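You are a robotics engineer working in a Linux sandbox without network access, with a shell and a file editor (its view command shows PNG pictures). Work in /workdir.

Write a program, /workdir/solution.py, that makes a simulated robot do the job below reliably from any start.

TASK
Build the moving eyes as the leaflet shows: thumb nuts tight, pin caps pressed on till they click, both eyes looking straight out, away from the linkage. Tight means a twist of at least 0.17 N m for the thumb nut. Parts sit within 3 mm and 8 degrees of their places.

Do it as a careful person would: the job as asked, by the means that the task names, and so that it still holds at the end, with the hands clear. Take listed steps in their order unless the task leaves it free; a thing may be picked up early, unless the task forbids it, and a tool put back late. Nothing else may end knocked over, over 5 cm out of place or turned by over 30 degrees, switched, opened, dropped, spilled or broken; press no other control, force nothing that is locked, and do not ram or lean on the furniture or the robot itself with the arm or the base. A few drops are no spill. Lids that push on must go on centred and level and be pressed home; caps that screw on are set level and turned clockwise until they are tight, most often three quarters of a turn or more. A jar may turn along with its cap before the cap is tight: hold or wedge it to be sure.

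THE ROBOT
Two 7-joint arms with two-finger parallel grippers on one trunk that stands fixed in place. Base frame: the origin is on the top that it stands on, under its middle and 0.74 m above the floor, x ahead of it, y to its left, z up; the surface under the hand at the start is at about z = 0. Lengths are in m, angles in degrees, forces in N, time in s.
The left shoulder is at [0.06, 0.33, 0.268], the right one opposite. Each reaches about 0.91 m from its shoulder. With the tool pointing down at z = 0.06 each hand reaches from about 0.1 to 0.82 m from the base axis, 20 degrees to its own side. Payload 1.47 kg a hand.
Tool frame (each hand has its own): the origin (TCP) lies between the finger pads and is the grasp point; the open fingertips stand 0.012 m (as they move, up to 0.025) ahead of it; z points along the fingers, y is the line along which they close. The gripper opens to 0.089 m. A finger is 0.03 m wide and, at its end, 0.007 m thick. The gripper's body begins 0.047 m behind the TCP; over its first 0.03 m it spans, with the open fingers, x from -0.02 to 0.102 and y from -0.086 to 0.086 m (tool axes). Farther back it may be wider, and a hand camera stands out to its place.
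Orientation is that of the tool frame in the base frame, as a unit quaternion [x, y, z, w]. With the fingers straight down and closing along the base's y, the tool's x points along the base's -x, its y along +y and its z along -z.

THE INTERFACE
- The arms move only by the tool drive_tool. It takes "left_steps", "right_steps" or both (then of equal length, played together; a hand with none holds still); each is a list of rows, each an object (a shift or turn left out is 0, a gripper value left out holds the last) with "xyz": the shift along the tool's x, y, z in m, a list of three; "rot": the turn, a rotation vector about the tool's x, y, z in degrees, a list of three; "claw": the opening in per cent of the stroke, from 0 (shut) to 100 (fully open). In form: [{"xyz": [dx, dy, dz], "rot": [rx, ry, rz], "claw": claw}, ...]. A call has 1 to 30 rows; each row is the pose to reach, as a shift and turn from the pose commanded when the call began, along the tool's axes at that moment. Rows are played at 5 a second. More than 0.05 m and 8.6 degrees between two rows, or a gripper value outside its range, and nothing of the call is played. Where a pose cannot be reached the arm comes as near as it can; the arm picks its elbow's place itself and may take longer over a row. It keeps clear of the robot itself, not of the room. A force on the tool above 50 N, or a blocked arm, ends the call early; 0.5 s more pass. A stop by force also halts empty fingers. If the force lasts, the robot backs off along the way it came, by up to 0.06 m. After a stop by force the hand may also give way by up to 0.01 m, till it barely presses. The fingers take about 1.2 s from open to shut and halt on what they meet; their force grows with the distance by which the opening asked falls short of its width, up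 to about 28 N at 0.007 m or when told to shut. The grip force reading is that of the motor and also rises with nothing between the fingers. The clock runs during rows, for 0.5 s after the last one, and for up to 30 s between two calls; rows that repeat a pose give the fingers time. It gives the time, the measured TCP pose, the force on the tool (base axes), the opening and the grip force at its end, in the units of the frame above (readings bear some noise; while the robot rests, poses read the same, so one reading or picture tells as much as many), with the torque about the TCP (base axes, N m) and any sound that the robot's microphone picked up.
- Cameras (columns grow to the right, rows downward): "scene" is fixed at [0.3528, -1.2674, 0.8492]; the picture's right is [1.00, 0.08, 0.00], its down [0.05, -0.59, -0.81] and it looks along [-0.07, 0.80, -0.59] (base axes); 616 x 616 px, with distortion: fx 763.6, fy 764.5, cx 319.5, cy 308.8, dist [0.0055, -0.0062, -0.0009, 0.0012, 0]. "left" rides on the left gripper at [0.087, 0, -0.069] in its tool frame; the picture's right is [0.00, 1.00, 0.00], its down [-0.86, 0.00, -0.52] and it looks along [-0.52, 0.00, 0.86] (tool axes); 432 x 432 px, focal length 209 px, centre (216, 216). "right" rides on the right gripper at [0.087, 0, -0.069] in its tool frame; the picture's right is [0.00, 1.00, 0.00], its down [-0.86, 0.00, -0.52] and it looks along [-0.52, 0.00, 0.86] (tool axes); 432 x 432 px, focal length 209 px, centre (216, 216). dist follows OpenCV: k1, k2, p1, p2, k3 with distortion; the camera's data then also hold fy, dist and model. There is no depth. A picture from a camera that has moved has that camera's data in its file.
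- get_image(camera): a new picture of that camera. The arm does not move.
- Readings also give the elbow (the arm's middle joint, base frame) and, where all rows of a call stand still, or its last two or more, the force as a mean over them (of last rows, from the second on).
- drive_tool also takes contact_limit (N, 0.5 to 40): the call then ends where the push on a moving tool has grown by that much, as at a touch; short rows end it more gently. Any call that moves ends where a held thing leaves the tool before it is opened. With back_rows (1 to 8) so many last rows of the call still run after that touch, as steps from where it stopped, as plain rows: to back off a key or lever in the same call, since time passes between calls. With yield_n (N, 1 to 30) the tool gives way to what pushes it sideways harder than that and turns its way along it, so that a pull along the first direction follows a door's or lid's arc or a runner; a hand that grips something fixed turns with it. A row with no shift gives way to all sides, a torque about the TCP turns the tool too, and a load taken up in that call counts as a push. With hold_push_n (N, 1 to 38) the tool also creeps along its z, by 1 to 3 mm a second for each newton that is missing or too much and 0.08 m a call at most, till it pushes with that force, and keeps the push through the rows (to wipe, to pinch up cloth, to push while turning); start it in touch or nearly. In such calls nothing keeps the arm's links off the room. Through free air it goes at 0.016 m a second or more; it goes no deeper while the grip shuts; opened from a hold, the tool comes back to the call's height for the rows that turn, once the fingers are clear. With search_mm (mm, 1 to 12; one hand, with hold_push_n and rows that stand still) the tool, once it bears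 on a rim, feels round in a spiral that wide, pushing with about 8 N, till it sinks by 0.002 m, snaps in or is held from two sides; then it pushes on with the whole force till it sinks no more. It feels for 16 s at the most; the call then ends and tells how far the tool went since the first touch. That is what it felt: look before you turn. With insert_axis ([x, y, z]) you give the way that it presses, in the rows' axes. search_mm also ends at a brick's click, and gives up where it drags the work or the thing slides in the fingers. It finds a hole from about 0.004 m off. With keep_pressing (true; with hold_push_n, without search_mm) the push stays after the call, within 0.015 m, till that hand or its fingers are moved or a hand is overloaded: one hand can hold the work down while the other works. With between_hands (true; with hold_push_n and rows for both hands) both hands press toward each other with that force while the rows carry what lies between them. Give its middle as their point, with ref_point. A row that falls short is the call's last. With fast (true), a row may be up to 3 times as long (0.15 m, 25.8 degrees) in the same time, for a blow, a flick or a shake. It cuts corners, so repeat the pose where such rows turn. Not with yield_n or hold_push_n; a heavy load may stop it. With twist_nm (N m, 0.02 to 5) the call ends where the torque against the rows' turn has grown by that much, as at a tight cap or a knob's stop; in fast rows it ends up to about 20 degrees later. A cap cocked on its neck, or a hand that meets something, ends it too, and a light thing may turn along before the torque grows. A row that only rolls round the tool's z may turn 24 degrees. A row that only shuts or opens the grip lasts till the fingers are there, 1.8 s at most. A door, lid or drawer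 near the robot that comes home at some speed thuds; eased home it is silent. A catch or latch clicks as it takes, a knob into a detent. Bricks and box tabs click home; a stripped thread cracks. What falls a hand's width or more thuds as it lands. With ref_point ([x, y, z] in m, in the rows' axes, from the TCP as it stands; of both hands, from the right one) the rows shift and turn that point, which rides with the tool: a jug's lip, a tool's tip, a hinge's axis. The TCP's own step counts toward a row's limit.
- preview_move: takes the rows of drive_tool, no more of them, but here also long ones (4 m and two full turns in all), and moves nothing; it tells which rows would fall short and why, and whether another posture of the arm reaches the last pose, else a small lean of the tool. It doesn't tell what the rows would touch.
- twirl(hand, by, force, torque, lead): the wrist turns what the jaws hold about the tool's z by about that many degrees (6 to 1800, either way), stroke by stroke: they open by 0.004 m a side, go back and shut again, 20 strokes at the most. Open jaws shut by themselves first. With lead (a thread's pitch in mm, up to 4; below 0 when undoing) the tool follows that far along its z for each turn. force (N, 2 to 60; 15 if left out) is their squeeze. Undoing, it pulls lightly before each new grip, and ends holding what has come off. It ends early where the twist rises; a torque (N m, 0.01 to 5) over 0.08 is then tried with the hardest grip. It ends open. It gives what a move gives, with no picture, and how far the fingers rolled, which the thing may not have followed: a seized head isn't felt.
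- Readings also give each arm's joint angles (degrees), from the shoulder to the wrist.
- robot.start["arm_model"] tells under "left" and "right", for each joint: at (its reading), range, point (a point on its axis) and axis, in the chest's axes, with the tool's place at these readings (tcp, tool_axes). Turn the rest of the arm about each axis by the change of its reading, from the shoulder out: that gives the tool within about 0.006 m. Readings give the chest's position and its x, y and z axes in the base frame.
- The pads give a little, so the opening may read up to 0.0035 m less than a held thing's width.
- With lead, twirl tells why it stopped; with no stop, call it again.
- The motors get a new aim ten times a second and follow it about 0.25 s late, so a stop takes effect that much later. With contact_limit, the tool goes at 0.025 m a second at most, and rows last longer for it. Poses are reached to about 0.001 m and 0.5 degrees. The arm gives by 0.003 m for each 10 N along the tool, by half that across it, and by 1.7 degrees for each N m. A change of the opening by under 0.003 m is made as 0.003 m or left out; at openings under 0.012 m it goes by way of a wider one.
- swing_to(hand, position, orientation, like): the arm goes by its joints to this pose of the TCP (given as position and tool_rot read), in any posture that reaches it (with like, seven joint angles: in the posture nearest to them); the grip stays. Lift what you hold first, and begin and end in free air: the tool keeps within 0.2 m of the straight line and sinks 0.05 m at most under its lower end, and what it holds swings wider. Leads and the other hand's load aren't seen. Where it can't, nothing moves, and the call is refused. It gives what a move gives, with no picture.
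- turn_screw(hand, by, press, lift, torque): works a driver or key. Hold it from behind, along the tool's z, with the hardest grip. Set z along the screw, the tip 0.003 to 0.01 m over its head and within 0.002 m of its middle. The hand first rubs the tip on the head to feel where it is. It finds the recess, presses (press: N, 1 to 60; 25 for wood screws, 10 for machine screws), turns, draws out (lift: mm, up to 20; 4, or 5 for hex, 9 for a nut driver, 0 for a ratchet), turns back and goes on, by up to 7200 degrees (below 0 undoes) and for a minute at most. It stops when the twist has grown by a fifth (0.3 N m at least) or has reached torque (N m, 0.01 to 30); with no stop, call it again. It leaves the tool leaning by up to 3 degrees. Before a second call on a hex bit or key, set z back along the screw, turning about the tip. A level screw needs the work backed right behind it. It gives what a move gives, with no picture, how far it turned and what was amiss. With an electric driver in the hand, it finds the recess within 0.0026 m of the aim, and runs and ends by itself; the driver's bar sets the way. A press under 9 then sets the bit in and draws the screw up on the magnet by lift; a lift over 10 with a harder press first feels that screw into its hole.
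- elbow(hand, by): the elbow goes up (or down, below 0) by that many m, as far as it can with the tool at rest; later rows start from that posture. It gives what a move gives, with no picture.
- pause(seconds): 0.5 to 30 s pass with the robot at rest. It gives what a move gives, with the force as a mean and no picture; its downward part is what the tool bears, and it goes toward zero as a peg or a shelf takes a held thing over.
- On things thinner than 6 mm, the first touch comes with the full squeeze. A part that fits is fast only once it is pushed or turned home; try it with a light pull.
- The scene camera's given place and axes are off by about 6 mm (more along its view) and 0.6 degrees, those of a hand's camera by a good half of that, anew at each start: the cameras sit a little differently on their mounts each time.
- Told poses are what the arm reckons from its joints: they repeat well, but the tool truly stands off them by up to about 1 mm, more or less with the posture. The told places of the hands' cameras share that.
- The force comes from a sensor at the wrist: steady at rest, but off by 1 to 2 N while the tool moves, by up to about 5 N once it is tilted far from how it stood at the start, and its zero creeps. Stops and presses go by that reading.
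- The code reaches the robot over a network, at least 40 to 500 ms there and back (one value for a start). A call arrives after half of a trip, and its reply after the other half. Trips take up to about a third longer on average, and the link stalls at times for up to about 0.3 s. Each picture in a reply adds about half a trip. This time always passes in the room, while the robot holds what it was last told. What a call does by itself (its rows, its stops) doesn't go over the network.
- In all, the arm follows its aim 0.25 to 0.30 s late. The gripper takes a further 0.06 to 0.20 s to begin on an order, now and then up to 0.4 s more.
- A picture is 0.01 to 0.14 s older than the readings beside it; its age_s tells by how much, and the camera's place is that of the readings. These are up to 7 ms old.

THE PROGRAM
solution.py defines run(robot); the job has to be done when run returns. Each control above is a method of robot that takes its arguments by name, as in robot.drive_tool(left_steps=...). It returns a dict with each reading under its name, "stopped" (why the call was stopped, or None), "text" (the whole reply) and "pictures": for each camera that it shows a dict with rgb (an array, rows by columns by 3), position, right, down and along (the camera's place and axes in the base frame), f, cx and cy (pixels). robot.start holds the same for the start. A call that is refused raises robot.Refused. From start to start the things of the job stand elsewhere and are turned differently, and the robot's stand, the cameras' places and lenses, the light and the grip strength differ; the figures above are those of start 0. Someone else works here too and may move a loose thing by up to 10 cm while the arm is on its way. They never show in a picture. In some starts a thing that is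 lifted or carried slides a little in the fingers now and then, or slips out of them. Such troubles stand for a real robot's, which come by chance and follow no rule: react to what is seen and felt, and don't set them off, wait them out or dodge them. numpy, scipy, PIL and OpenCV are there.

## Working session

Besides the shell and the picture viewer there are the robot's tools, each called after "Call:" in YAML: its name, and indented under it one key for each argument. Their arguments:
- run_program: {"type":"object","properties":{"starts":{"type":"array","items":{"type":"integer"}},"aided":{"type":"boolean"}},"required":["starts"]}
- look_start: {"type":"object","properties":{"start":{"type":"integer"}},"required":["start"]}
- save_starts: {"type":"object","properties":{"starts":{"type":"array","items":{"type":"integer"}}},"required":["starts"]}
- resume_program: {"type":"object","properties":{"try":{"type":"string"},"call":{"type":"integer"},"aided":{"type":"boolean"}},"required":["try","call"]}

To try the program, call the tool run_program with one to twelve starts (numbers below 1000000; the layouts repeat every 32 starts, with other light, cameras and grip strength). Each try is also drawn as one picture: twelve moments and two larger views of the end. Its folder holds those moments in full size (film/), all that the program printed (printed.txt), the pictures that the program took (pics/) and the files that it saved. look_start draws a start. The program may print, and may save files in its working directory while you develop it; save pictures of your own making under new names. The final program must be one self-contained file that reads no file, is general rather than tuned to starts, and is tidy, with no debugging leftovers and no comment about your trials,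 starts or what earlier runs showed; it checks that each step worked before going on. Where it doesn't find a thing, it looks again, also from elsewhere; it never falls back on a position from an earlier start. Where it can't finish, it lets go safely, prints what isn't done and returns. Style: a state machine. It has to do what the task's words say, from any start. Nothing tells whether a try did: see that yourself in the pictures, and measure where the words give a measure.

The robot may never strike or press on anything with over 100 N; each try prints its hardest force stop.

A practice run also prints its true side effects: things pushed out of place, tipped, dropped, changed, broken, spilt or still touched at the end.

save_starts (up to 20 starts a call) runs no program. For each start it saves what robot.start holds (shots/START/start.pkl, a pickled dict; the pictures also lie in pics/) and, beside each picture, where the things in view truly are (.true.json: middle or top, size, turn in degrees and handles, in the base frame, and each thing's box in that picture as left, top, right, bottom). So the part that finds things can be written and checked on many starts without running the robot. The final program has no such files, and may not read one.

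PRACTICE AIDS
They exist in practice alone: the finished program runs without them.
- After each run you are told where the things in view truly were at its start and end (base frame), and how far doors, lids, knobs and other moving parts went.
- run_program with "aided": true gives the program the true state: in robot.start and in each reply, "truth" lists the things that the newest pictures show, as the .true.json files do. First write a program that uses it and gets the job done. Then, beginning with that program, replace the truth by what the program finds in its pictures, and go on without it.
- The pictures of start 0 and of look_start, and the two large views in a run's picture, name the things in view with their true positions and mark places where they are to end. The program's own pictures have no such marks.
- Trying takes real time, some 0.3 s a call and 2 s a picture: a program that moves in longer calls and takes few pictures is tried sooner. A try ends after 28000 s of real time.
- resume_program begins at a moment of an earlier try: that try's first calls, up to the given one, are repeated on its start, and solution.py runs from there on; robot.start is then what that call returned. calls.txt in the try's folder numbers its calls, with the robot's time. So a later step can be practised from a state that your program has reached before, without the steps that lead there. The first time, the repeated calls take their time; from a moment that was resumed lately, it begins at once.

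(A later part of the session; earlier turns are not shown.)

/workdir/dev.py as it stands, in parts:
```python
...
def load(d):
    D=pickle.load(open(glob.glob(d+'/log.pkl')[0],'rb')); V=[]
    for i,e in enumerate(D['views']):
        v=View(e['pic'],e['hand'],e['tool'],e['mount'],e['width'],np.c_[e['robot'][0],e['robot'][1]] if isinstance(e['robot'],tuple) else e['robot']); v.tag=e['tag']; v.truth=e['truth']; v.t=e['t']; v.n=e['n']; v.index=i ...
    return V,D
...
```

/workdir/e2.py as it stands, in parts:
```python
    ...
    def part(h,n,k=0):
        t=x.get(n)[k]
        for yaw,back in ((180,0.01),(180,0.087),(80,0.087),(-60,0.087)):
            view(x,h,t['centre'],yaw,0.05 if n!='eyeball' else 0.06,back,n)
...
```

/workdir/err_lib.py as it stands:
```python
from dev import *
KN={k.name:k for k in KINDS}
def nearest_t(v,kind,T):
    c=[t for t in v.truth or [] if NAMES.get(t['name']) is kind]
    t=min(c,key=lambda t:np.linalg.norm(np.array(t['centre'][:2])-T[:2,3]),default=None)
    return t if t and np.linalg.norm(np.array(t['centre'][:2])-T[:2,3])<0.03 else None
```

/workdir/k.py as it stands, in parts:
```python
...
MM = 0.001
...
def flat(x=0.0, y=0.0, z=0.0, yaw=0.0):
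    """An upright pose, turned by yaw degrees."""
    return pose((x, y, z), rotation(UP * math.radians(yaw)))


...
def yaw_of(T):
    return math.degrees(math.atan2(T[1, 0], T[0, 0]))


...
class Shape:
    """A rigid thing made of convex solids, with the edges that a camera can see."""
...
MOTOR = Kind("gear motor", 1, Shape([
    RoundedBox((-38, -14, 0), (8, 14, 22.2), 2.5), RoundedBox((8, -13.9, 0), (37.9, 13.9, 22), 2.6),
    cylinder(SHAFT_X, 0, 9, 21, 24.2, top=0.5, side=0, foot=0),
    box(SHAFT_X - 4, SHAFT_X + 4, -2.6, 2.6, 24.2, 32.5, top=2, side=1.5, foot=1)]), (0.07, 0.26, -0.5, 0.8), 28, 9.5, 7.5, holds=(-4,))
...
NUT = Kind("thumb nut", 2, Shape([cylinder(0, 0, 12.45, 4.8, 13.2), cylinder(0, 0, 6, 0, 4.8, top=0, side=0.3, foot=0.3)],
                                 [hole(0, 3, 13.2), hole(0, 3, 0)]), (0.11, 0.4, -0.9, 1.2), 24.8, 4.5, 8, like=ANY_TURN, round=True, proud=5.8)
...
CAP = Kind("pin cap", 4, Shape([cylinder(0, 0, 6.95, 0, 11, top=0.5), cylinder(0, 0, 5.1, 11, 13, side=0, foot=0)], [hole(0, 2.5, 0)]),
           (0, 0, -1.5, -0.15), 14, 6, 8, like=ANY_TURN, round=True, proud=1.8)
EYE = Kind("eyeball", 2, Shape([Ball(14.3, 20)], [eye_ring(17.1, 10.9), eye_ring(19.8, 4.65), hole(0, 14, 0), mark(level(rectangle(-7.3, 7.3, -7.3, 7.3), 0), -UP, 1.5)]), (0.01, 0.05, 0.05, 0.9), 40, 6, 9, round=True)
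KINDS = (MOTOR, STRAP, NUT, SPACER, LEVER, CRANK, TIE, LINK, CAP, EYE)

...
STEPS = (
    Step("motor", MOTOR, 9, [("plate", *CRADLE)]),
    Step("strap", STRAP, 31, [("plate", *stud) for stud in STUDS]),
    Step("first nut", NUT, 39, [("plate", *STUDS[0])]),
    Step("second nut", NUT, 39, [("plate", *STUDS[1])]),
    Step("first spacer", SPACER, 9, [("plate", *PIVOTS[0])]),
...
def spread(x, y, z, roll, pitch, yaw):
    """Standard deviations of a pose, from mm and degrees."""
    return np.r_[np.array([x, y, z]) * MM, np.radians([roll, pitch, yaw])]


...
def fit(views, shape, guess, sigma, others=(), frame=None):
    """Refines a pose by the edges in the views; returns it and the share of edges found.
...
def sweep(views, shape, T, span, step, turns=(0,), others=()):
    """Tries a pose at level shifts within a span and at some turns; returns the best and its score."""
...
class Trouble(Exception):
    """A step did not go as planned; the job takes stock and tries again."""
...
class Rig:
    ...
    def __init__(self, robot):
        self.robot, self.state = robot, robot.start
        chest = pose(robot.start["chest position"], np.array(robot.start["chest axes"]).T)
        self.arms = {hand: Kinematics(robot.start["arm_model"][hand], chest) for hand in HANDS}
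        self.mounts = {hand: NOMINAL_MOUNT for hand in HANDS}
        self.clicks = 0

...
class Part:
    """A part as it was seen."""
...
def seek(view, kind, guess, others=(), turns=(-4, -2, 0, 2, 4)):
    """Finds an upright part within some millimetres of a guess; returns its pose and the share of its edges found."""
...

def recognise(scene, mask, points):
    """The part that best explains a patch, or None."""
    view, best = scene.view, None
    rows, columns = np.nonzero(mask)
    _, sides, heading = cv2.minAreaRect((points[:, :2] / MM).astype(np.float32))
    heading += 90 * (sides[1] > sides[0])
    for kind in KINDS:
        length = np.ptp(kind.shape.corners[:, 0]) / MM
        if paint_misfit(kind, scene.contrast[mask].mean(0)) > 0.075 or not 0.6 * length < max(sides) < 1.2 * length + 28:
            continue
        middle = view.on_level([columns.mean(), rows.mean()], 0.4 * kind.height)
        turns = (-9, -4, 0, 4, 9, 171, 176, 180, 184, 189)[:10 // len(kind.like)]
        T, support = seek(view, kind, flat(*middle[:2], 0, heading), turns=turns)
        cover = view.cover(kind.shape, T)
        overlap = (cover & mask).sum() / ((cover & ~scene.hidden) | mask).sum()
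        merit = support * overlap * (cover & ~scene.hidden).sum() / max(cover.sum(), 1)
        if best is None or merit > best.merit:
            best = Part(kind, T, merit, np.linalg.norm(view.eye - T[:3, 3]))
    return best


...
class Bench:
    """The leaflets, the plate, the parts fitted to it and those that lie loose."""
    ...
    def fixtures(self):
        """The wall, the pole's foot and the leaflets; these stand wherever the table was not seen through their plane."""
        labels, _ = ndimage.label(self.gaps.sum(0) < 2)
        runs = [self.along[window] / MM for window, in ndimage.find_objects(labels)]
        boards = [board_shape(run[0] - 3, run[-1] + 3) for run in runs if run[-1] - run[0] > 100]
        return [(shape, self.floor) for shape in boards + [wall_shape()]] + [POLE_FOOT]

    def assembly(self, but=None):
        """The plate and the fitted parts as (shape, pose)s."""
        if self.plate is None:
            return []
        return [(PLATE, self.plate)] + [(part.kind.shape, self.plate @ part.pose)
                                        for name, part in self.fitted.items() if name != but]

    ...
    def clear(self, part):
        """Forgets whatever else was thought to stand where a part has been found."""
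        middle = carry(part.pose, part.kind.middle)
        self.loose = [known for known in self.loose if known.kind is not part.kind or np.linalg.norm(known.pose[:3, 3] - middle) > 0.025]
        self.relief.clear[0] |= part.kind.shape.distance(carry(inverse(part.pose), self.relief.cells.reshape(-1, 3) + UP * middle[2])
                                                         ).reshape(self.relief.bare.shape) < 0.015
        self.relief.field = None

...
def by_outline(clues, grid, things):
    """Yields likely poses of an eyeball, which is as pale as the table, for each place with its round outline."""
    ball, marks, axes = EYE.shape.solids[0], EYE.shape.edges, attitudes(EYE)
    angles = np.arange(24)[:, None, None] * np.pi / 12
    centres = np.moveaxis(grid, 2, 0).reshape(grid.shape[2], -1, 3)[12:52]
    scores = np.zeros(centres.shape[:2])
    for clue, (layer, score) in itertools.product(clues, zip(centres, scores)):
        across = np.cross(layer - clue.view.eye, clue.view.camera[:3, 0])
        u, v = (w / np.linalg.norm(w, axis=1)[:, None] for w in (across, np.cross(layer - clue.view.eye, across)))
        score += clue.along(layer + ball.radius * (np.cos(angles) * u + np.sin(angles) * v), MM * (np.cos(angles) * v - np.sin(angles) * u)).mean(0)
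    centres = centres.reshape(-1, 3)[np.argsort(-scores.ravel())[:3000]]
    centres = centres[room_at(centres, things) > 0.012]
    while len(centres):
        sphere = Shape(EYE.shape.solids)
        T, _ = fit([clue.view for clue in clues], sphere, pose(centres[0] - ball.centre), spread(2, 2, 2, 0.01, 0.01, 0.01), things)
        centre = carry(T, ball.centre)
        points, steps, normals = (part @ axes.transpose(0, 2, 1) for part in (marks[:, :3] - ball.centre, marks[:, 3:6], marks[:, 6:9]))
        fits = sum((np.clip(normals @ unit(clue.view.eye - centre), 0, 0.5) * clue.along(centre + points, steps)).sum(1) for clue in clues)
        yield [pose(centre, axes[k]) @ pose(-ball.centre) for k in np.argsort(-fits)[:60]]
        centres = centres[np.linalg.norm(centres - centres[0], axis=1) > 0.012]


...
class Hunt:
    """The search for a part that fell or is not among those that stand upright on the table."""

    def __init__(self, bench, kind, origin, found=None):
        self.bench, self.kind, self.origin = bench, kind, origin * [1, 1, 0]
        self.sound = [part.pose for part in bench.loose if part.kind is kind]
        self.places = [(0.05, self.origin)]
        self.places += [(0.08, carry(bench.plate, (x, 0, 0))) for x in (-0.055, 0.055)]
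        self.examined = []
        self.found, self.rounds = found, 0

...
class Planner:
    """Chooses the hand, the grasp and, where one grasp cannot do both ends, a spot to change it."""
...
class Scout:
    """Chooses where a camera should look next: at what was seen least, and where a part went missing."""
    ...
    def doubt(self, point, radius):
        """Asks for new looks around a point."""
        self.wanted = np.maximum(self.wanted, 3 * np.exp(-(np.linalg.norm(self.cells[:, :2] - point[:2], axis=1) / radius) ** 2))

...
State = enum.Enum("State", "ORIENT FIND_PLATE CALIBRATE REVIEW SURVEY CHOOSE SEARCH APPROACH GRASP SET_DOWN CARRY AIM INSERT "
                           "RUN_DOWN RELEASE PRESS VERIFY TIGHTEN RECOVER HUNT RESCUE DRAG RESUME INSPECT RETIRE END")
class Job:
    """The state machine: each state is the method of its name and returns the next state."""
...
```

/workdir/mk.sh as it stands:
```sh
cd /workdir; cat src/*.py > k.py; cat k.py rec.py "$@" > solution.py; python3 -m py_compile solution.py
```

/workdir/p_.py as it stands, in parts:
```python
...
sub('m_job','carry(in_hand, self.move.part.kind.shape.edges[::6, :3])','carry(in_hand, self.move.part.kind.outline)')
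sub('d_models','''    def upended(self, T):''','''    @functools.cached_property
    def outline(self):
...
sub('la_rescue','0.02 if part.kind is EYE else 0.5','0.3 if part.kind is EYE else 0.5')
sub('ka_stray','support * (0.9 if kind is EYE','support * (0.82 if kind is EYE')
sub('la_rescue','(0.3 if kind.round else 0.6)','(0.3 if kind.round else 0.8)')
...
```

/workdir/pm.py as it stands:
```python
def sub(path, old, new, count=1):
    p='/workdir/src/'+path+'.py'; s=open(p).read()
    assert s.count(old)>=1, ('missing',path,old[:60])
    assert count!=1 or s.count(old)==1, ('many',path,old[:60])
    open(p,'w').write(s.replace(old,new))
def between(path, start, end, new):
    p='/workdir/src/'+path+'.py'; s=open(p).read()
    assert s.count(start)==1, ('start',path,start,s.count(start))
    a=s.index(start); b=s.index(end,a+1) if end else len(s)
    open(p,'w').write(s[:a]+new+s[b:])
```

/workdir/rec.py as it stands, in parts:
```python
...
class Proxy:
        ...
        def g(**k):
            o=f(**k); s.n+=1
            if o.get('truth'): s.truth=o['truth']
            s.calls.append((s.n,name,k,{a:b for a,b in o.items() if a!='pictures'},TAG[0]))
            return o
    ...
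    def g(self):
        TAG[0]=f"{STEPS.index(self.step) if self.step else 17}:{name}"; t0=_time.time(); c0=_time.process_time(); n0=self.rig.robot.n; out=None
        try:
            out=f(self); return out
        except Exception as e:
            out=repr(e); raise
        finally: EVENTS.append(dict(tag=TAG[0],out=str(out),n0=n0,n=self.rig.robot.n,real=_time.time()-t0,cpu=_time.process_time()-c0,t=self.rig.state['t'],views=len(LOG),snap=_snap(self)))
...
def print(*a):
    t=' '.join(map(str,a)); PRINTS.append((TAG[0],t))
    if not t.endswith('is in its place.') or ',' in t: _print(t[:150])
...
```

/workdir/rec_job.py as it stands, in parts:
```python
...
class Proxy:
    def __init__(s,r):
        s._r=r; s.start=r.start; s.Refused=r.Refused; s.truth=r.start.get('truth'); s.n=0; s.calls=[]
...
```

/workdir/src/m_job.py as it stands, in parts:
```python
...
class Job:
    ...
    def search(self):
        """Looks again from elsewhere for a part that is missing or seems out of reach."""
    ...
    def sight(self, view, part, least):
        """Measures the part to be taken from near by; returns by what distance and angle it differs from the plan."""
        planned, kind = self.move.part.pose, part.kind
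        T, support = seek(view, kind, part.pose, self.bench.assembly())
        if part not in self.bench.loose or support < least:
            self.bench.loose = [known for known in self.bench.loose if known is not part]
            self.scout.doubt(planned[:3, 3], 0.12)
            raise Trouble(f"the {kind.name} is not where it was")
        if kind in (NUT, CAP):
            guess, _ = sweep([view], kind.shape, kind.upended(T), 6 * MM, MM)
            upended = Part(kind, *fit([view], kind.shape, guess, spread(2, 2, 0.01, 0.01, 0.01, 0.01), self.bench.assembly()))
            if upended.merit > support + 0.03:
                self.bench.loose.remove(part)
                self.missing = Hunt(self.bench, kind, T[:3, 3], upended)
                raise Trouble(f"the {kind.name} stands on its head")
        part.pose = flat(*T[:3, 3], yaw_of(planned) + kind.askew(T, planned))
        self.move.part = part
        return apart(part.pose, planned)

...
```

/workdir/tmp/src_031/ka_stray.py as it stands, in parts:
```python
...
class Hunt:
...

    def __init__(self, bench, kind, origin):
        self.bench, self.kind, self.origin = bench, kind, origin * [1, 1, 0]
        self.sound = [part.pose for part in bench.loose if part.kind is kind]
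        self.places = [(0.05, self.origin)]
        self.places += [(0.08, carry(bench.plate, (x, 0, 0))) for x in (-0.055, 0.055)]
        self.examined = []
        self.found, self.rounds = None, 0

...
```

```bash
cd /workdir && python3 - <<'E'
from pm import *
sub('d_models','KINDS = (MOTOR,','BARE_BALL = Shape(EYE.shape.solids)\nKINDS = (MOTOR,')
sub('ka_stray','''        sphere = Shape(EYE.shape.solids)
        T, _ = fit([clue.view for clue in clues], sphere,''','''        T, _ = fit([clue.view for clue in clues], BARE_BALL,''')
sub('j_table','''def recognise(scene, mask, points):''','''def on_its_head(view, kind, T, others):
    """A round part that shows better upside down than upright at pose T, or None. Any tilt lifts an eyeball off its flat."""
    shape, sigma = BARE_BALL if kind is EYE else kind.shape, spread(2, 2, 0.01, 0.01, 0.01, 0.01)
    upright, upended = (Part(kind, *fit([view], shape, guess, sigma, others))
                        for guess in (T, sweep([view], shape, kind.upended(T), 6 * MM, MM)[0]))
    return upended if upended.merit > upright.merit + 0.03 else None


def recognise(scene, mask, points):''')
between('m_job','        if kind in (NUT, CAP):\n            guess, _ = sweep','        part.pose = flat(*T[:3, 3], yaw_of(planned)','''        if kind in (NUT, CAP, EYE) and (upended := on_its_head(view, kind, T, self.bench.assembly())):
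            self.bench.loose.remove(part)
            self.missing = Hunt(self.bench, kind, T[:3, 3], None if kind is EYE else upended)
            raise Trouble(f"the {kind.name} does not stand upright")
''')
E
sh build.sh; sed -n '/def sight(self, view, part/,/return apart/p' src/m_job.py; cat > d71.py <<'E'
from err_lib import *
import sys,re,multiprocessing as mp
def one(d):
    rows=[]
    try: V,D=load(d)
    except Exception as e: return rows
    for v,e in zip(V,D['views']):
        if not re.search(':(approach|grasp)',v.tag): continue
        m=e['before']['move']; kind=KN[m['kind']]
        if kind not in (EYE,NUT,CAP) or not v.truth: continue
        t=nearest_t(v,kind,m['pose'])
        T,s=seek(v,kind,m['pose']); shape=BARE_BALL if kind is EYE else kind.shape; sigma=spread(2,2,.01,.01,.01,.01)
        a,b=(fit([v],shape,g,sigma)[1] for g in (T,sweep([v],shape,kind.upended(T),6*MM,MM)[0]))
        rows.append((d[5:],v.index,v.tag,t and round(t.get('tilt',0)),round(float(s),2),round(float(a),2),round(float(b),2),kind.name))
    return rows
if __name__=='__main__':
    rows=sum(mp.Pool(2).map(one,sorted(glob.glob('runs/02[148]_*')+glob.glob('runs/03[15]_*')),1),[])
    for tg,kn in itertools.product(('approach','grasp'),('eyeball','thumb nut','pin cap')):
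        up=[r for r in rows if tg in r[2] and r[3] is not None and r[3]<20 and r[7]==kn and r[4]>0.4]
        print(tg,kn,len(up),'diff',np.percentile([r[6]-r[5] for r in up],[50,90,97,99,100]))
    for r in rows:
        if r[3] is None or r[3]>=20 or r[6]>r[5]: print(r)
E
python3 d71.py
```

```text
    def sight(self, view, part, least):
        """Measures the part to be taken from near by; returns by what distance and angle it differs from the plan."""
        planned, kind = self.move.part.pose, part.kind
        T, support = seek(view, kind, part.pose, self.bench.assembly())
        if part not in self.bench.loose or support < least:
            self.bench.loose = [known for known in self.bench.loose if known is not part]
            self.scout.doubt(planned[:3, 3], 0.12)
            raise Trouble(f"the {kind.name} is not where it was")
        if kind in (NUT, CAP, EYE) and (upended := on_its_head(view, kind, T, self.bench.assembly())):
            self.bench.loose.remove(part)
            self.missing = Hunt(self.bench, kind, T[:3, 3], None if kind is EYE else upended)
            raise Trouble(f"the {kind.name} does not stand upright")
        part.pose = flat(*T[:3, 3], yaw_of(planned) + kind.askew(T, planned))
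        self.move.part = part
        return apart(part.pose, planned)
approach eyeball 102 diff [-0.23 -0.14 -0.11 -0.06 -0.03]
approach thumb nut 141 diff [-0.15  -0.06  -0.032 -0.02   0.   ]
approach pin cap 80 diff [-0.145 -0.08  -0.044 -0.028 -0.02 ]
grasp eyeball 73 diff [-0.26  -0.17  -0.132 -0.107 -0.1  ]
grasp thumb nut 134 diff [-0.32  -0.24  -0.21  -0.193 -0.19 ]
grasp pin cap 80 diff [-0.16  -0.109 -0.08  -0.058 -0.05 ]
('021_start11', 142, '11:approach', None, 0.69, 0.69, 0.63, 'pin cap')
('021_start11', 143, '11:grasp', None, 0.72, 0.71, 0.65, 'pin cap')
('021_start11', 147, '12:approach', None, 0.74, 0.74, 0.6, 'pin cap')
('021_start11', 148, '12:grasp', None, 0.68, 0.68, 0.6, 'pin cap')
('021_start12', 127, '12:approach', None, 0.73, 0.73, 0.67, 'pin cap')
('021_start12', 128, '12:grasp', None, 0.8, 0.8, 0.65, 'pin cap')
('021_start12', 137, '14:approach', None, 0.82, 0.82, 0.68, 'pin cap')
('021_start12', 138, '14:grasp', None, 0.84, 0.84, 0.71, 'pin cap')
('021_start21', 56, '3:approach', None, 0.24, 0.25, 0.21, 'thumb nut')
('021_start21', 117, '11:approach', None, 0.72, 0.72, 0.56, 'pin cap')
('021_start21', 118, '11:grasp', None, 0.68, 0.68, 0.62, 'pin cap')
('021_start21', 132, '14:approach', None, 0.73, 0.72, 0.62, 'pin cap')
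('021_start21', 133, '14:grasp', None, 0.82, 0.82, 0.67, 'pin cap')
('021_start3', 164, '11:approach', None, 0.78, 0.78, 0.67, 'pin cap')
('021_start3', 165, '11:grasp', None, 0.79, 0.78, 0.64, 'pin cap')
('021_start3', 174, '13:approach', None, 0.67, 0.67, 0.57, 'pin cap')
('021_start3', 175, '13:grasp', None, 0.54, 0.54, 0.45, 'pin cap')
('021_start4', 115, '12:approach', None, 0.65, 0.64, 0.53, 'pin cap')
('021_start4', 116, '12:grasp', None, 0.56, 0.55, 0.5, 'pin cap')
('021_start4', 120, '13:approach', None, 0.69, 0.69, 0.65, 'pin cap')
('021_start4', 121, '13:grasp', None, 0.69, 0.69, 0.6, 'pin cap')
('021_start6', 127, '12:approach', None, 0.74, 0.74, 0.61, 'pin cap')
('021_start6', 128, '12:grasp', None, 0.81, 0.82, 0.66, 'pin cap')
('021_start6', 132, '13:approach', None, 0.77, 0.77, 0.59, 'pin cap')
('021_start6', 133, '13:grasp', None, 0.74, 0.74, 0.6, 'pin cap')
('021_start7', 117, '12:approach', None, 0.73, 0.73, 0.64, 'pin cap')
('021_start7', 118, '12:grasp', None, 0.64, 0.64, 0.56, 'pin cap')
('021_start7', 120, '12:approach', None, 0.71, 0.71, 0.65, 'pin cap')
('021_start7', 121, '12:grasp', None, 0.59, 0.59, 0.53, 'pin cap')
('021_start7', 123, '12:approach', None, 0.7, 0.71, 0.59, 'pin cap')
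('021_start7', 124, '12:grasp', None, 0.63, 0.62, 0.54, 'pin cap')
('021_start7', 126, '12:approach', None, 0.71, 0.71, 0.64, 'pin cap')
('021_start7', 127, '12:grasp', None, 0.64, 0.64, 0.55, 'pin cap')
('021_start7', 136, '14:approach', None, 0.71, 0.71, 0.66, 'pin cap')
('021_start7', 137, '14:grasp', None, 0.66, 0.66, 0.55, 'pin cap')
('021_start8', 143, '12:approach', None, 0.85, 0.85, 0.66, 'pin cap')
('021_start8', 144, '12:grasp', None, 0.85, 0.85, 0.69, 'pin cap')
('021_start8', 148, '13:approach', None, 0.84, 0.84, 0.65, 'pin cap')
('021_start8', 149, '13:grasp', None, 0.81, 0.81, 0.64, 'pin cap')
('021_start9', 35, '2:grasp', None, 0.28, 0.29, 0.25, 'thumb nut')
('021_start9', 123, '11:approach', None, 0.68, 0.69, 0.64, 'pin cap')
('021_start9', 124, '11:grasp', None, 0.61, 0.6, 0.53, 'pin cap')
('021_start9', 138, '14:approach', None, 0.79, 0.79, 0.65, 'pin cap')
('021_start9', 139, '14:grasp', None, 0.76, 0.75, 0.64, 'pin cap')
('024_start1', 119, '11:approach', None, 0.74, 0.74, 0.66, 'pin cap')
('024_start1', 120, '11:grasp', None, 0.76, 0.77, 0.69, 'pin cap')
('024_start1', 134, '14:approach', None, 0.74, 0.74, 0.62, 'pin cap')
('024_start1', 135, '14:grasp', None, 0.73, 0.73, 0.56, 'pin cap')
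('024_start13', 143, '11:approach', None, 0.74, 0.74, 0.62, 'pin cap')
('024_start13', 144, '11:grasp', None, 0.71, 0.71, 0.6, 'pin cap')
('024_start13', 148, '12:approach', None, 0.77, 0.78, 0.65, 'pin cap')
('024_start13', 149, '12:grasp', None, 0.74, 0.74, 0.56, 'pin cap')
('024_start16', 33, '2:grasp', None, 0.18, 0.18, 0.16, 'thumb nut')
('024_start16', 63, '3:approach', 180, 0.73, 0.72, 0.82, 'thumb nut')
('024_start16', 64, '3:grasp', 180, 0.44, 0.43, 0.67, 'thumb nut')
('024_start19', 120, '13:approach', None, 0.78, 0.78, 0.69, 'pin cap')
('024_start19', 121, '13:grasp', None, 0.86, 0.86, 0.69, 'pin cap')
('024_start20', 47, '2:approach', None, 0.76, 0.76, 0.78, 'thumb nut')
('024_start20', 48, '2:grasp', None, 0.44, 0.44, 0.62, 'thumb nut')
('024_start23', 114, '12:approach', None, 0.68, 0.68, 0.62, 'pin cap')
('024_start23', 115, '12:grasp', None, 0.75, 0.75, 0.65, 'pin cap')
('024_start23', 124, '14:approach', None, 0.74, 0.75, 0.57, 'pin cap')
('024_start23', 125, '14:grasp', None, 0.65, 0.66, 0.56, 'pin cap')
('024_start24', 144, '11:approach', None, 0.63, 0.62, 0.64, 'pin cap')
('024_start24', 145, '11:grasp', None, 0.62, 0.62, 0.5, 'pin cap')
('024_start24', 154, '13:approach', None, 0.8, 0.8, 0.65, 'pin cap')
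('024_start24', 155, '13:grasp', None, 0.69, 0.68, 0.6, 'pin cap')
('024_start25', 122, '13:approach', None, 0.7, 0.71, 0.52, 'pin cap')
('024_start25', 123, '13:grasp', None, 0.72, 0.72, 0.44, 'pin cap')
('024_start25', 127, '14:approach', None, 0.69, 0.69, 0.57, 'pin cap')
('024_start25', 128, '14:grasp', None, 0.7, 0.7, 0.59, 'pin cap')
('028_start0', 118, '11:approach', None, 0.77, 0.77, 0.64, 'pin cap')
('028_start0', 119, '11:grasp', None, 0.72, 0.72, 0.55, 'pin cap')
('028_start0', 128, '13:approach', None, 0.75, 0.75, 0.66, 'pin cap')
('028_start0', 129, '13:grasp', None, 0.77, 0.77, 0.65, 'pin cap')
('028_start20', 60, '3:grasp', None, 0.38, 0.38, 0.28, 'thumb nut')
('028_start20', 136, '11:approach', None, 0.65, 0.65, 0.59, 'pin cap')
('028_start20', 137, '11:grasp', None, 0.63, 0.63, 0.55, 'pin cap')
('028_start20', 151, '14:approach', None, 0.69, 0.69, 0.63, 'pin cap')
('028_start20', 152, '14:grasp', None, 0.69, 0.69, 0.53, 'pin cap')
('028_start20', 157, '14:approach', None, 0.61, 0.6, 0.5, 'pin cap')
('028_start20', 158, '14:grasp', None, 0.61, 0.6, 0.53, 'pin cap')
('028_start22', 176, '12:approach', None, 0.65, 0.65, 0.53, 'pin cap')
('028_start22', 177, '12:grasp', None, 0.63, 0.63, 0.56, 'pin cap')
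('028_start28', 111, '12:approach', None, 0.73, 0.73, 0.64, 'pin cap')
('028_start28', 112, '12:grasp', None, 0.75, 0.75, 0.65, 'pin cap')
('028_start31', 105, '11:approach', None, 0.65, 0.65, 0.58, 'pin cap')
('028_start31', 106, '11:grasp', None, 0.67, 0.67, 0.57, 'pin cap')
('028_start31', 115, '13:approach', None, 0.78, 0.78, 0.63, 'pin cap')
('028_start31', 116, '13:grasp', None, 0.78, 0.78, 0.62, 'pin cap')
('028_start5', 109, '11:approach', None, 0.71, 0.71, 0.67, 'pin cap')
('028_start5', 110, '11:grasp', None, 0.77, 0.77, 0.69, 'pin cap')
('028_start5', 124, '14:approach', None, 0.7, 0.7, 0.66, 'pin cap')
('028_start5', 125, '14:grasp', None, 0.78, 0.78, 0.59, 'pin cap')
('031_start34', 112, '11:approach', None, 0.78, 0.79, 0.64, 'pin cap')
('031_start34', 113, '11:grasp', None, 0.79, 0.79, 0.65, 'pin cap')
('031_start34', 117, '12:approach', None, 0.82, 0.83, 0.68, 'pin cap')
('031_start34', 118, '12:grasp', None, 0.69, 0.69, 0.57, 'pin cap')
('031_start47', 113, '11:approach', None, 0.84, 0.84, 0.7, 'pin cap')
('031_start47', 114, '11:grasp', None, 0.82, 0.82, 0.66, 'pin cap')
('031_start47', 119, '12:approach', None, 0.74, 0.75, 0.67, 'pin cap')
('031_start47', 120, '12:grasp', None, 0.76, 0.76, 0.59, 'pin cap')
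('031_start48', 63, '3:grasp', None, 0.22, 0.25, 0.21, 'thumb nut')
('031_start48', 104, '3:approach', None, 0.37, 0.36, 0.39, 'thumb nut')
('031_start48', 106, '3:approach', 180, 0.71, 0.71, 0.8, 'thumb nut')
('031_start48', 107, '3:grasp', 180, 0.5, 0.52, 0.71, 'thumb nut')
('031_start48', 112, '3:approach', 180, 0.76, 0.76, 0.83, 'thumb nut')
('031_start48', 113, '3:grasp', 180, 0.54, 0.54, 0.66, 'thumb nut')
('031_start48', 118, '3:approach', 180, 0.76, 0.76, 0.85, 'thumb nut')
('031_start48', 119, '3:grasp', 180, 0.52, 0.51, 0.64, 'thumb nut')
('031_start49', 32, '2:grasp', None, 0.36, 0.35, 0.33, 'thumb nut')
('031_start49', 123, '11:approach', None, 0.72, 0.72, 0.65, 'pin cap')
('031_start49', 124, '11:grasp', None, 0.82, 0.82, 0.74, 'pin cap')
('031_start49', 128, '12:approach', None, 0.64, 0.64, 0.54, 'pin cap')
('031_start49', 129, '12:grasp', None, 0.57, 0.57, 0.46, 'pin cap')
('031_start50', 107, '11:approach', None, 0.73, 0.73, 0.66, 'pin cap')
('031_start50', 108, '11:grasp', None, 0.25, 0.24, 0.16, 'pin cap')
('031_start50', 110, '11:approach', None, 0.83, 0.83, 0.72, 'pin cap')
('031_start50', 111, '11:grasp', None, 0.83, 0.83, 0.73, 'pin cap')
('031_start50', 120, '13:approach', None, 0.74, 0.73, 0.58, 'pin cap')
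('031_start50', 121, '13:grasp', None, 0.81, 0.81, 0.64, 'pin cap')
('031_start52', 130, '13:approach', None, 0.58, 0.58, 0.53, 'pin cap')
('031_start52', 131, '13:grasp', None, 0.53, 0.53, 0.45, 'pin cap')
('031_start58', 124, '13:approach', None, 0.79, 0.8, 0.7, 'pin cap')
('031_start58', 125, '13:grasp', None, 0.83, 0.83, 0.63, 'pin cap')
('031_start58', 130, '14:approach', None, 0.8, 0.8, 0.69, 'pin cap')
('031_start58', 131, '14:grasp', None, 0.85, 0.85, 0.66, 'pin cap')
('031_start59', 104, '11:approach', None, 0.84, 0.84, 0.67, 'pin cap')
('031_start59', 105, '11:grasp', None, 0.72, 0.72, 0.6, 'pin cap')
('031_start59', 119, '14:approach', None, 0.79, 0.8, 0.67, 'pin cap')
('031_start59', 120, '14:grasp', None, 0.8, 0.8, 0.67, 'pin cap')
('031_start60', 114, '12:approach', None, 0.77, 0.77, 0.66, 'pin cap')
('031_start60', 115, '12:grasp', None, 0.77, 0.77, 0.66, 'pin cap')
('031_start60', 119, '13:approach', None, 0.82, 0.82, 0.66, 'pin cap')
('031_start60', 120, '13:grasp', None, 0.79, 0.79, 0.63, 'pin cap')
('031_start61', 105, '11:approach', None, 0.78, 0.78, 0.59, 'pin cap')
('031_start61', 106, '11:grasp', None, 0.76, 0.76, 0.65, 'pin cap')
('031_start61', 120, '14:approach', None, 0.8, 0.8, 0.7, 'pin cap')
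('031_start61', 121, '14:grasp', None, 0.83, 0.83, 0.66, 'pin cap')
('035_start33', 124, '11:approach', None, 0.66, 0.66, 0.47, 'pin cap')
('035_start33', 125, '11:grasp', None, 0.62, 0.62, 0.54, 'pin cap')
('035_start33', 142, '14:approach', None, 0.77, 0.77, 0.56, 'pin cap')
('035_start33', 143, '14:grasp', None, 0.79, 0.79, 0.55, 'pin cap')
('035_start35', 166, '11:approach', None, 0.79, 0.79, 0.68, 'pin cap')
('035_start35', 167, '11:grasp', None, 0.76, 0.76, 0.61, 'pin cap')
('035_start35', 176, '13:approach', None, 0.69, 0.69, 0.62, 'pin cap')
('035_start35', 177, '13:grasp', None, 0.7, 0.7, 0.55, 'pin cap')
('035_start36', 193, '12:approach', None, 0.81, 0.82, 0.68, 'pin cap')
('035_start36', 194, '12:grasp', None, 0.79, 0.79, 0.64, 'pin cap')
('035_start36', 198, '13:approach', None, 0.85, 0.85, 0.69, 'pin cap')
('035_start36', 199, '13:grasp', None, 0.85, 0.85, 0.68, 'pin cap')
('035_start36', 285, '16:approach', 180, 0.75, 0.67, 0.83, 'eyeball')
('035_start36', 286, '16:grasp', 180, 0.66, 0.53, 0.78, 'eyeball')
('035_start36', 297, '16:approach', 180, 0.76, 0.69, 0.89, 'eyeball')
('035_start36', 298, '16:grasp', 180, 0.64, 0.48, 0.78, 'eyeball')
('035_start36', 309, '16:approach', 180, 0.76, 0.75, 0.9, 'eyeball')
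('035_start36', 310, '16:grasp', 180, 0.66, 0.52, 0.8, 'eyeball')
('035_start36', 362, '16:approach', 62, 0.72, 0.62, 0.87, 'eyeball')
('035_start36', 363, '16:grasp', 62, 0.61, 0.49, 0.83, 'eyeball')
('035_start36', 433, '16:approach', 180, 0.79, 0.68, 0.87, 'eyeball')
('035_start36', 434, '16:approach', 180, 0.76, 0.71, 0.89, 'eyeball')
('035_start36', 435, '16:grasp', 180, 0.62, 0.52, 0.74, 'eyeball')
('035_start36', 495, '16:approach', 180, 0.75, 0.66, 0.88, 'eyeball')
('035_start36', 496, '16:grasp', 180, 0.66, 0.52, 0.8, 'eyeball')
('035_start37', 170, '11:approach', None, 0.75, 0.75, 0.63, 'pin cap')
('035_start37', 171, '11:grasp', None, 0.7, 0.7, 0.61, 'pin cap')
('035_start37', 188, '13:approach', None, 0.7, 0.71, 0.65, 'pin cap')
('035_start37', 189, '13:grasp', None, 0.75, 0.75, 0.57, 'pin cap')
```

```bash
cd /workdir && python3 - <<'E'
from pm import *
between('j_table','def on_its_head(','def recognise(','''def on_its_head(view, kind, T, others):
    """Whether a round part shows better upside down than upright at pose T. Any tilt lifts an eyeball off its flat."""
    shape, sigma = BARE_BALL if kind is EYE else kind.shape, spread(2, 2, 0.01, 0.01, 0.01, 0.01)
    upended, _ = sweep([view], shape, kind.upended(T), 6 * MM, MM)
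    return fit([view], shape, upended, sigma, others)[1] > fit([view], shape, T, sigma, others)[1] + 0.03


''')
sub('m_job','(upended := on_its_head(view, kind, T, self.bench.assembly())):','on_its_head(view, kind, T, self.bench.assembly()):')
sub('m_job','Hunt(self.bench, kind, T[:3, 3], None if kind is EYE else upended)','Hunt(self.bench, kind, T[:3, 3])')
sub('ka_stray','def __init__(self, bench, kind, origin, found=None):','def __init__(self, bench, kind, origin):')
sub('ka_stray','self.found, self.rounds = found, 0','self.found, self.rounds = None, 0')
E
sh mk.sh; ls runs | tail -12; ls *.py | grep -v '^[de][0-9]' | tr '\n' ' '; cat rec_job.py | head -50; grep -n "" runs/035_start35/calls.txt | sed -n '1160,1172p' | cut -c1-150
```

```text
031_start60
031_start61
031_start62
032_start48
033_start48
034_start48
035_start33
035_start35
035_start36
035_start37
035_start48
035_start62
dev.py drop.py err.py err_lib.py ev.py fake.py ins.py k.py lib0.py m1.py m2.py m3.py m4.py m5.py mkexp.py p_.py pm.py rec.py rec_job.py rec_plain.py show.py solution.py t.py tile.py truth.py x1.py xlib.py 
# ---- development recorder
import pickle as _pickle, time as _time, traceback as _tb
LOG=[]; TAG=['']; EXTRA={}; EVENTS=[]; JOB=[None]
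np.set_printoptions(precision=4,suppress=True,linewidth=200)
_view_of=Rig.view_of
def _rec_view(self,hand,picture):
    v=_view_of(self,hand,picture); j=JOB[0]
    LOG.append(dict(tag=TAG[0],hand=hand,pic=dict(picture),tool=v.tool,mount=v.mount,width=v.width,robot=v.robot,t=self.state['t'],truth=getattr(self.robot,'truth',None),n=getattr(self.robot,'n',0),before=_snap(j)))
    v.index=len(LOG)-1
    return v
Rig.view_of=_rec_view
def _snap(j):
    if j is None or j.bench is None: return None
    b=j.bench; m=j.move
    return dict(plate=b.plate,fitted={k:p.pose.copy() for k,p in b.fitted.items()},loose=[(p.kind.name,p.pose.copy(),p.merit,p.range) for p in b.loose],in_hand=j.in_hand,step=j.step and j.step.name,
        move=m and dict(kind=m.part.kind.name,pose=m.part.pose.copy(),hand=m.hand,hold=m.hold,turn=m.turn,lean=m.lean,seat_turn=m.seat_turn,spot=m.spot,score=m.score),
        room=[(s.corners[:,0].min(),s.corners[:,0].max()) for s,_ in b.room[:-2]],mounts=dict(j.rig.mounts),tools={h:j.rig.tool(h) for h in HANDS})
class Proxy:
    def __init__(s,r):
        s._r=r; s.start=r.start; s.Refused=r.Refused; s.truth=r.start.get('truth'); s.n=0; s.calls=[]
    def __getattr__(s,name):
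        f=getattr(s._r,name)
        def g(**k):
            o=f(**k); s.n+=1
            if o.get('truth'): s.truth=o['truth']
            s.calls.append((s.n,name,k,{a:b for a,b in o.items() if a!='pictures'},TAG[0]))
            return o
        return g
def _wrap(name):
    f=getattr(Job,name)
    def g(self):
        TAG[0]=f"{STEPS.index(self.step) if self.step else 17}:{name}"; t0=_time.time(); c0=_time.process_time(); n0=self.rig.robot.n; out=None
        try:
            out=f(self); return out
        except Exception as e:
            out=repr(e); raise
        finally: EVENTS.append(dict(tag=TAG[0],out=str(out),n0=n0,n=self.rig.robot.n,real=_time.time()-t0,cpu=_time.process_time()-c0,t=self.rig.state['t'],views=len(LOG),snap=_snap(self)))
    setattr(Job,name,g)
for _s in State:
    if _s.name!='END': _wrap(_s.name.lower())
_print=print; PRINTS=[]
def print(*a):
    t=' '.join(map(str,a)); PRINTS.append((TAG[0],t))
    if not t.endswith('is in its place.') or ',' in t: _print(t[:150])
def run(robot):
    p=Proxy(robot); t0=_time.time()
    try:
        JOB[0]=Job(p); JOB[0].run()
    finally:
1160:1160 2411.0 s drive_tool
1161:1161 2412.9 s swing_to
1162:1162 2415.3 s swing_to
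1163:1163 2415.7 s preview_move
1164:1164 2417.3 s drive_tool
1165:1165 2419.5 s drive_tool
1166:1166 2420.9 s drive_tool
1167:1167 2422.4 s drive_tool
1168:1168 2423.9 s drive_tool
1169:1169 2424.4 s get_image
1170:1170 2430.0 s swing_to
1171:1171 2430.4 s preview_move
1172:1172 2432.0 s drive_tool
```

```bash
cd /workdir && ls runs/034_start48 runs/033_start48; ls -t *.py tmp/*.py 2>/dev/null | head -20; grep -l "resume\|log.pkl" *.py | tr '\n' ' '; python3 ev.py 035_start35 '^16:' | head -20 | cut -c1-170; python3 ev.py 035_start33 '^16:' | head -12| cut -c1-170;  python3 ev.py 035_start48 '^2:' | head -12| cut -c1-170; python3 ev.py 035_start62 '^10:' | head -12| cut -c1-170
```

```text
runs/033_start48:
calls.txt
film
film.png
pics
printed.txt
solution.py

runs/034_start48:
calls.txt
film
film.png
pics
printed.txt
solution.py
solution.py
k.py
d71.py
d70.py
p_.py
d69.py
d68.py
d67.py
d66.py
d65.py
drop.py
d64.py
e13.py
d63.py
d62.py
d61.py
d60.py
d59.py
d58.py
d57.py
d16.py d17.py d22.py d23.py d24.py d27.py d28.py d29.py d31.py d38.py d40.py d41.py d42.py d43.py d45.py d46.py d47.py d51.py d52.py d57.py d58.py d63.py d64.py d65.py d69.py dev.py e8.py ev.py ins.py k.py m1.py m2.py mkexp.py p_.py rec.py rec_job.py solution.py xlib.py 16:choose n1150-1150 v222-222 real2 cpu2 dt0 l turn180 lean0 hold0 st0 sc0.95 [0.257 0.085]  
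16:approach n1150-1155 v222-223 real6 cpu0 dt8 
16:grasp n1155-1160 v223-224 real8 cpu0 dt11 
16:carry n1160-1167 v224-224 real14 cpu0 dt11 Trouble('DROPPED')
16:recover n1167-1169 v224-225 real2 cpu0 dt2 
16:choose n1169-1169 v225-225 real0 cpu0 dt0 l turn180 lean0 hold0 st0 sc0.95 [0.258 0.085]  
16:hunt n1169-1182 v225-228 real29 cpu13 dt25 
16:choose n1182-1182 v228-228 real0 cpu0 dt0 l turn180 lean0 hold0 st0 sc0.95 [0.258 0.085]  
16:hunt n1182-1193 v228-231 real33 cpu14 dt31 
16:choose n1193-1193 v231-231 real0 cpu0 dt0 l turn180 lean0 hold0 st0 sc0.95 [0.258 0.085]  
16:hunt n1193-1204 v231-234 real22 cpu3 dt29 
16:rescue n1204-1204 v234-234 real4 cpu4 dt0 Trouble('the fallen eyeball cannot be taken hold of')
16:recover n1204-1205 v234-235 real5 cpu0 dt0 
16:choose n1205-1205 v235-235 real0 cpu0 dt0 l turn180 lean0 hold0 st0 sc0.95 [0.258 0.085]  
16:hunt n1205-1215 v235-238 real21 cpu11 dt22 
16:choose n1215-1215 v238-238 real0 cpu0 dt0 l turn180 lean0 hold0 st0 sc0.95 [0.258 0.085]  
16:hunt n1215-1226 v238-241 real30 cpu13 dt29 
16:choose n1226-1226 v241-241 real0 cpu0 dt0 l turn180 lean0 hold0 st0 sc0.95 [0.258 0.085]  
16:hunt n1226-1238 v241-244 real34 cpu12 dt35 
16:choose n1238-1238 v244-244 real0 cpu0 dt0 l turn180 lean0 hold0 st0 sc0.95 [0.258 0.085]  
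16:choose n1237-1237 v230-230 real0 cpu0 dt0 l turn180 lean0 hold0 st0 sc0.95 [ 0.24  -0.237]  
16:approach n1237-1244 v230-231 real7 cpu0 dt9 
16:choose n1244-1244 v231-231 real0 cpu0 dt0 l turn150 lean0 hold0 st0 sc0.83 [ 0.242 -0.237]  
16:approach n1244-1248 v231-232 real5 cpu0 dt8 
16:grasp n1248-1253 v232-233 real7 cpu0 dt10 
16:carry n1253-1262 v233-233 real25 cpu0 dt16 Trouble('DROPPED')
16:recover n1262-1264 v233-234 real2 cpu0 dt1 
16:choose n1264-1264 v234-234 real0 cpu0 dt0 l turn150 lean0 hold0 st0 sc0.83 [ 0.241 -0.238]  
16:hunt n1264-1276 v234-237 real15 cpu4 dt16 
16:choose n1276-1276 v237-237 real0 cpu0 dt0 l turn150 lean0 hold0 st0 sc0.83 [ 0.241 -0.238]  
16:hunt n1276-1287 v237-240 real18 cpu4 dt21 
16:choose n1287-1287 v240-240 real0 cpu0 dt0 l turn150 lean0 hold0 st0 sc0.83 [ 0.241 -0.238]  
2:choose n140-140 v35-35 real2 cpu2 dt0 l turn195 lean0 hold0 st165 sc0.63 [ 0.342 -0.134]  
2:approach n140-151 v35-36 real13 cpu1 dt18 
2:grasp n151-156 v36-37 real7 cpu0 dt10 
2:carry n156-160 v37-38 real5 cpu0 dt4 
2:aim n160-166 v38-39 real8 cpu0 dt9 Trouble('DROPPED')
2:recover n166-169 v39-40 real2 cpu0 dt3 
2:choose n169-169 v40-40 real0 cpu0 dt0 l turn195 lean0 hold0 st165 sc0.63 [ 0.34  -0.134]  
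2:hunt n169-188 v40-43 real20 cpu5 dt27 
2:rescue n188-188 v43-43 real9 cpu9 dt0 Trouble('the fallen thumb nut cannot be taken hold of')
2:recover n188-189 v43-44 real6 cpu0 dt0 
2:choose n189-189 v44-44 real0 cpu0 dt0 l turn195 lean0 hold0 st165 sc0.63 [ 0.34  -0.134]  
2:hunt n189-201 v44-47 real13 cpu5 dt29 
10:choose n668-668 v142-142 real0 cpu0 dt0 r turn180 lean0 hold-20 st180 sc0.95 [ 0.348 -0.485]  
10:approach n668-674 v142-143 real5 cpu0 dt8 
10:grasp n674-679 v143-144 real5 cpu0 dt7 
10:carry n679-684 v144-145 real6 cpu0 dt4 
10:aim n684-688 v145-145 real5 cpu0 dt6 Trouble('DROPPED')
10:recover n688-691 v145-146 real2 cpu0 dt2 
10:choose n691-691 v146-146 real0 cpu0 dt0 r turn180 lean0 hold-20 st180 sc0.95 [ 0.348 -0.485]  
10:hunt n691-703 v146-149 real15 cpu5 dt15 
10:rescue n703-703 v149-149 real0 cpu0 dt0 Trouble('the fallen link cannot be taken hold of')
10:recover n703-704 v149-150 real3 cpu0 dt0 
10:choose n704-704 v150-150 real0 cpu0 dt0 r turn180 lean0 hold-20 st180 sc0.95 [ 0.348 -0.485]  
10:hunt n704-715 v150-153 real14 cpu5 dt19 
```

```bash
cd /workdir && sed -n '/# ---- development recorder/,$p' runs/034_start48/solution.py | tail -30 | cut -c1-220; cat mkexp.py | cut -c1-220 | head -30; cat e8.py | cut -c1-200 | head -30
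```

```text
        j=JOB[0]
        if j and j.bench: EXTRA.update(floor=j.bench.floor,tints=j.bench.tints,clear=np.packbits(j.bench.relief.clear),bare=j.bench.relief.bare,gaps=j.bench.gaps)
        _pickle.dump(dict(views=LOG,calls=p.calls,events=EVENTS,prints=PRINTS,start={k:v for k,v in robot.start.items() if k!='pictures'},extra=EXTRA),open('log.pkl','wb'))
        _print(f'real {_time.time()-t0:.0f}s robot {j.rig.state["t"]:.0f}s calls {p.n} pics {len(LOG)}')

def run(robot):
    rig=Rig(robot); arm=rig.arms['right']; 
    np.set_printoptions(precision=1,suppress=True,linewidth=200)
    def go(like,hand='right'):
        like=np.array(like,float); T=rig.arms[hand].chain(like)[0]
        try:
            r=rig.call("swing_to", hand=hand, position=T[:3, 3].tolist(), like=like.tolist(), orientation=Rotation.from_matrix(T[:3, :3]).as_quat().tolist())
            _print('ok',like,T[:3,3]*1000); return True
        except Refusal as e:
            _print('REF',like,T[:3,3]*1000,str(e)[22:40]); return False
    rig.swing('left',PARKED)
    A=np.array([12,10,0,110,0,60,-153.7])
    rig.swing('right',A)
    yaw=yaw_of(rig.tool('right'))+180
    rig.line('right',downward(0.52,-0.25,0.1,yaw)); rig.grip('right',0.045)
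    rig.line('right',downward(0.52,-0.25,0.0295,yaw)); rig.grip('right',0.017); _print(rig.width('right'))
    rig.line('right',downward(0.52,-0.25,0.105,yaw))
    go([12,18.7,0,115.3,0,46,-153.7]); go([29.9,19,-29.4,124.5,-39.5,24,-120.9]); go([49.8,19.1,-60.8,133.7,-78,2.1,-89.1])
    S=np.array([49.8,19.1,-60.8,133.7,-78,2.1,-89.1]); d=S-np.array([29.9,19,-29.4,124.5,-39.5,24,-120.9])
    for f in (1,1.5,2):
        for h in (0.01,0.02,0.04,0.07,0.11):
            L=arm.track(S+f*d,raised(arm.chain(S+f*d)[0],h))
            if go(L): go(S); break
        for r in (-90,-45,45,90,135):
            if go(S+f*d+np.eye(7)[6]*r): go(S)
import sys,pickle
from k import *
run,step=sys.argv[1],int(sys.argv[2])
D=pickle.load(open('runs/'+run+'/log.pkl','rb'))
e=[e for e in D['events'] if e['tag']==f'{step}:aim'][0]; s=e['snap']; st=STEPS[step]
b=Bench.__new__(Bench); b.fitted={k:Part(None,T) for k,T in s['fitted'].items()}
seat=s['plate']@b.seat(st)@turned(z=s['move']['seat_turn'])
head=f"\nSEAT=np.array({flat(*seat[:3,3],yaw_of(seat)).tolist()})\nINH=np.array({s['in_hand'].tolist()})\nH={s['move']['hand']!r}\nST=STEPS[{step}]\nSTART={ {k:D['start'][k] for k in ('arm_model','chest position','chest 
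open('solution.py','w').write(open('k.py').read()+head.replace('array(','np.array(').replace('np.np.','np.')+open(sys.argv[3]).read())
print('resume at',e['n'])
def run(robot):
    rig=Rig(robot); mv=Mover(rig)
    mv.room=[(board_shape(-2000,2000),flat(0.53,0,0,-90)),(wall_shape(),flat(0.53,0,0,-90))]
    try:
        mv.travel('right',downward(0.33,-0.35,0.33,180)); mv.travel('left',downward(0.33,0.2,0.25,270))
        A=pose((0.33,0.0,0.17),np.array([[0,0,1],[-1,0,0],[0,-1,0]]).T)
        rig.line('left',raised(A,0.05)); rig.line('left',A@turned(z=0))
        rig.line('left',A@turned(z=90)); 
        mv.travel('right',downward(0.33,-0.05,0.30,270),alone=True)
        for w in (0.026,0.06):
            rig.grip('left',w); shot(rig,'right',f'side{w}')
        rig.line('left',A@turned(z=180))
        for w in (0.089,0.052,0.038,0.026,0.014,0.0):
            rig.grip('left',w); shot(rig,'right',f'face{w}')
    finally:
        _pickle.dump(dict(views=LOG),open('log.pkl','wb'))
```

```bash
cd /workdir && cat > mkres.py <<'E'
# mkres.py RUN CALL [last step index] [extra.py]: solution.py that goes on from the first 'choose' event at that call
import sys,pickle,base64,zlib,os
from k import *
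run,n=sys.argv[1],int(sys.argv[2]); last=int(sys.argv[3]) if len(sys.argv)>3 else 99
D=pickle.load(open('runs/'+run+'/log.pkl','rb'))
e=[e for e in D['events'] if e['n']==n][0]; s=e['snap']
slack=[st.name for st in STEPS if st.kind is NUT and not any(t==f'The {st.name} is tight.' for g,t in D['prints'] if int(g.split(':')[0])<=int(e['tag'].split(':')[0]))]
blob=base64.b64encode(zlib.compress(pickle.dumps(dict(s=s,X=D['extra'],slack=slack,start={k:D['start'][k] for k in ('arm_model','chest position','chest axes')})))).decode()
open('tmp/res.py','w').write(f'''
import base64,zlib
RES=_pickle.loads(zlib.decompress(base64.b64decode({blob!r})))
_init=Proxy.__init__
def _init2(s,r):
    _init(s,r); s.start=dict(r.start,**RES['start'])
Proxy.__init__=_init2
def _orient(self):
    s,X=RES['s'],RES['X']; KN={{k.name:k for k in KINDS}}; self.rig.mounts=dict(s['mounts'])
    b=self.bench=Bench(X['floor'],X['tints'],[np.zeros(3)]+[a.shoulder for a in self.rig.arms.values()])
    b.relief.clear=np.unpackbits(X['clear'])[:b.relief.clear.size].reshape(b.relief.clear.shape)>0; b.relief.bare=X['bare']; b.gaps=X['gaps']; b.room=b.fixtures(); self.mover.room=b.room
    b.plate=s['plate']; b.loose=[Part(KN[n],T,m,r) for n,T,m,r in s['loose']]; b.fitted={{k:Part([x for x in STEPS if x.name==k][0].kind,T) for k,T in s['fitted'].items()}}
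    self.planner,self.scout=Planner(self.mover,b),Scout(self.mover,b); self.scout.wanted*=0.01; self.uncalibrated=[]; self.slack_nuts=RES['slack']
    if s['missing']: self.missing=Hunt(b,KN[s['missing'][0]],s['missing'][1]); self.doubtful=True; self.scout.doubt(s['missing'][1],0.15)
    return State.CHOOSE
Job.orient=_orient
_choose=Job.choose
def _choose2(self):
    if self.step and STEPS.index(self.step)>{last} and not self.doubtful: return State.RETIRE
    return _choose(self)
Job.choose=_choose2
''')
os.system('sh mk.sh tmp/res.py '+' '.join(sys.argv[4:])); print(e['tag'],slack)
E
python3 mkres.py 035_start35 1169; sed -i 's/^    def __init__(s,r):$/    def __init__(s,r):/' rec.py; grep -n "start={k" rec.py | cut -c1-100; sed -i 's/start={k:v for k,v in robot.start.items()/start={k:v for k,v in p.start.items()/' rec.py; python3 mkres.py 035_start35 1169
```

```text
16:recover []
53:        _pickle.dump(dict(views=LOG,calls=p.calls,events=EVENTS,prints=PRINTS,start={k:v for k,v 
16:recover []
```

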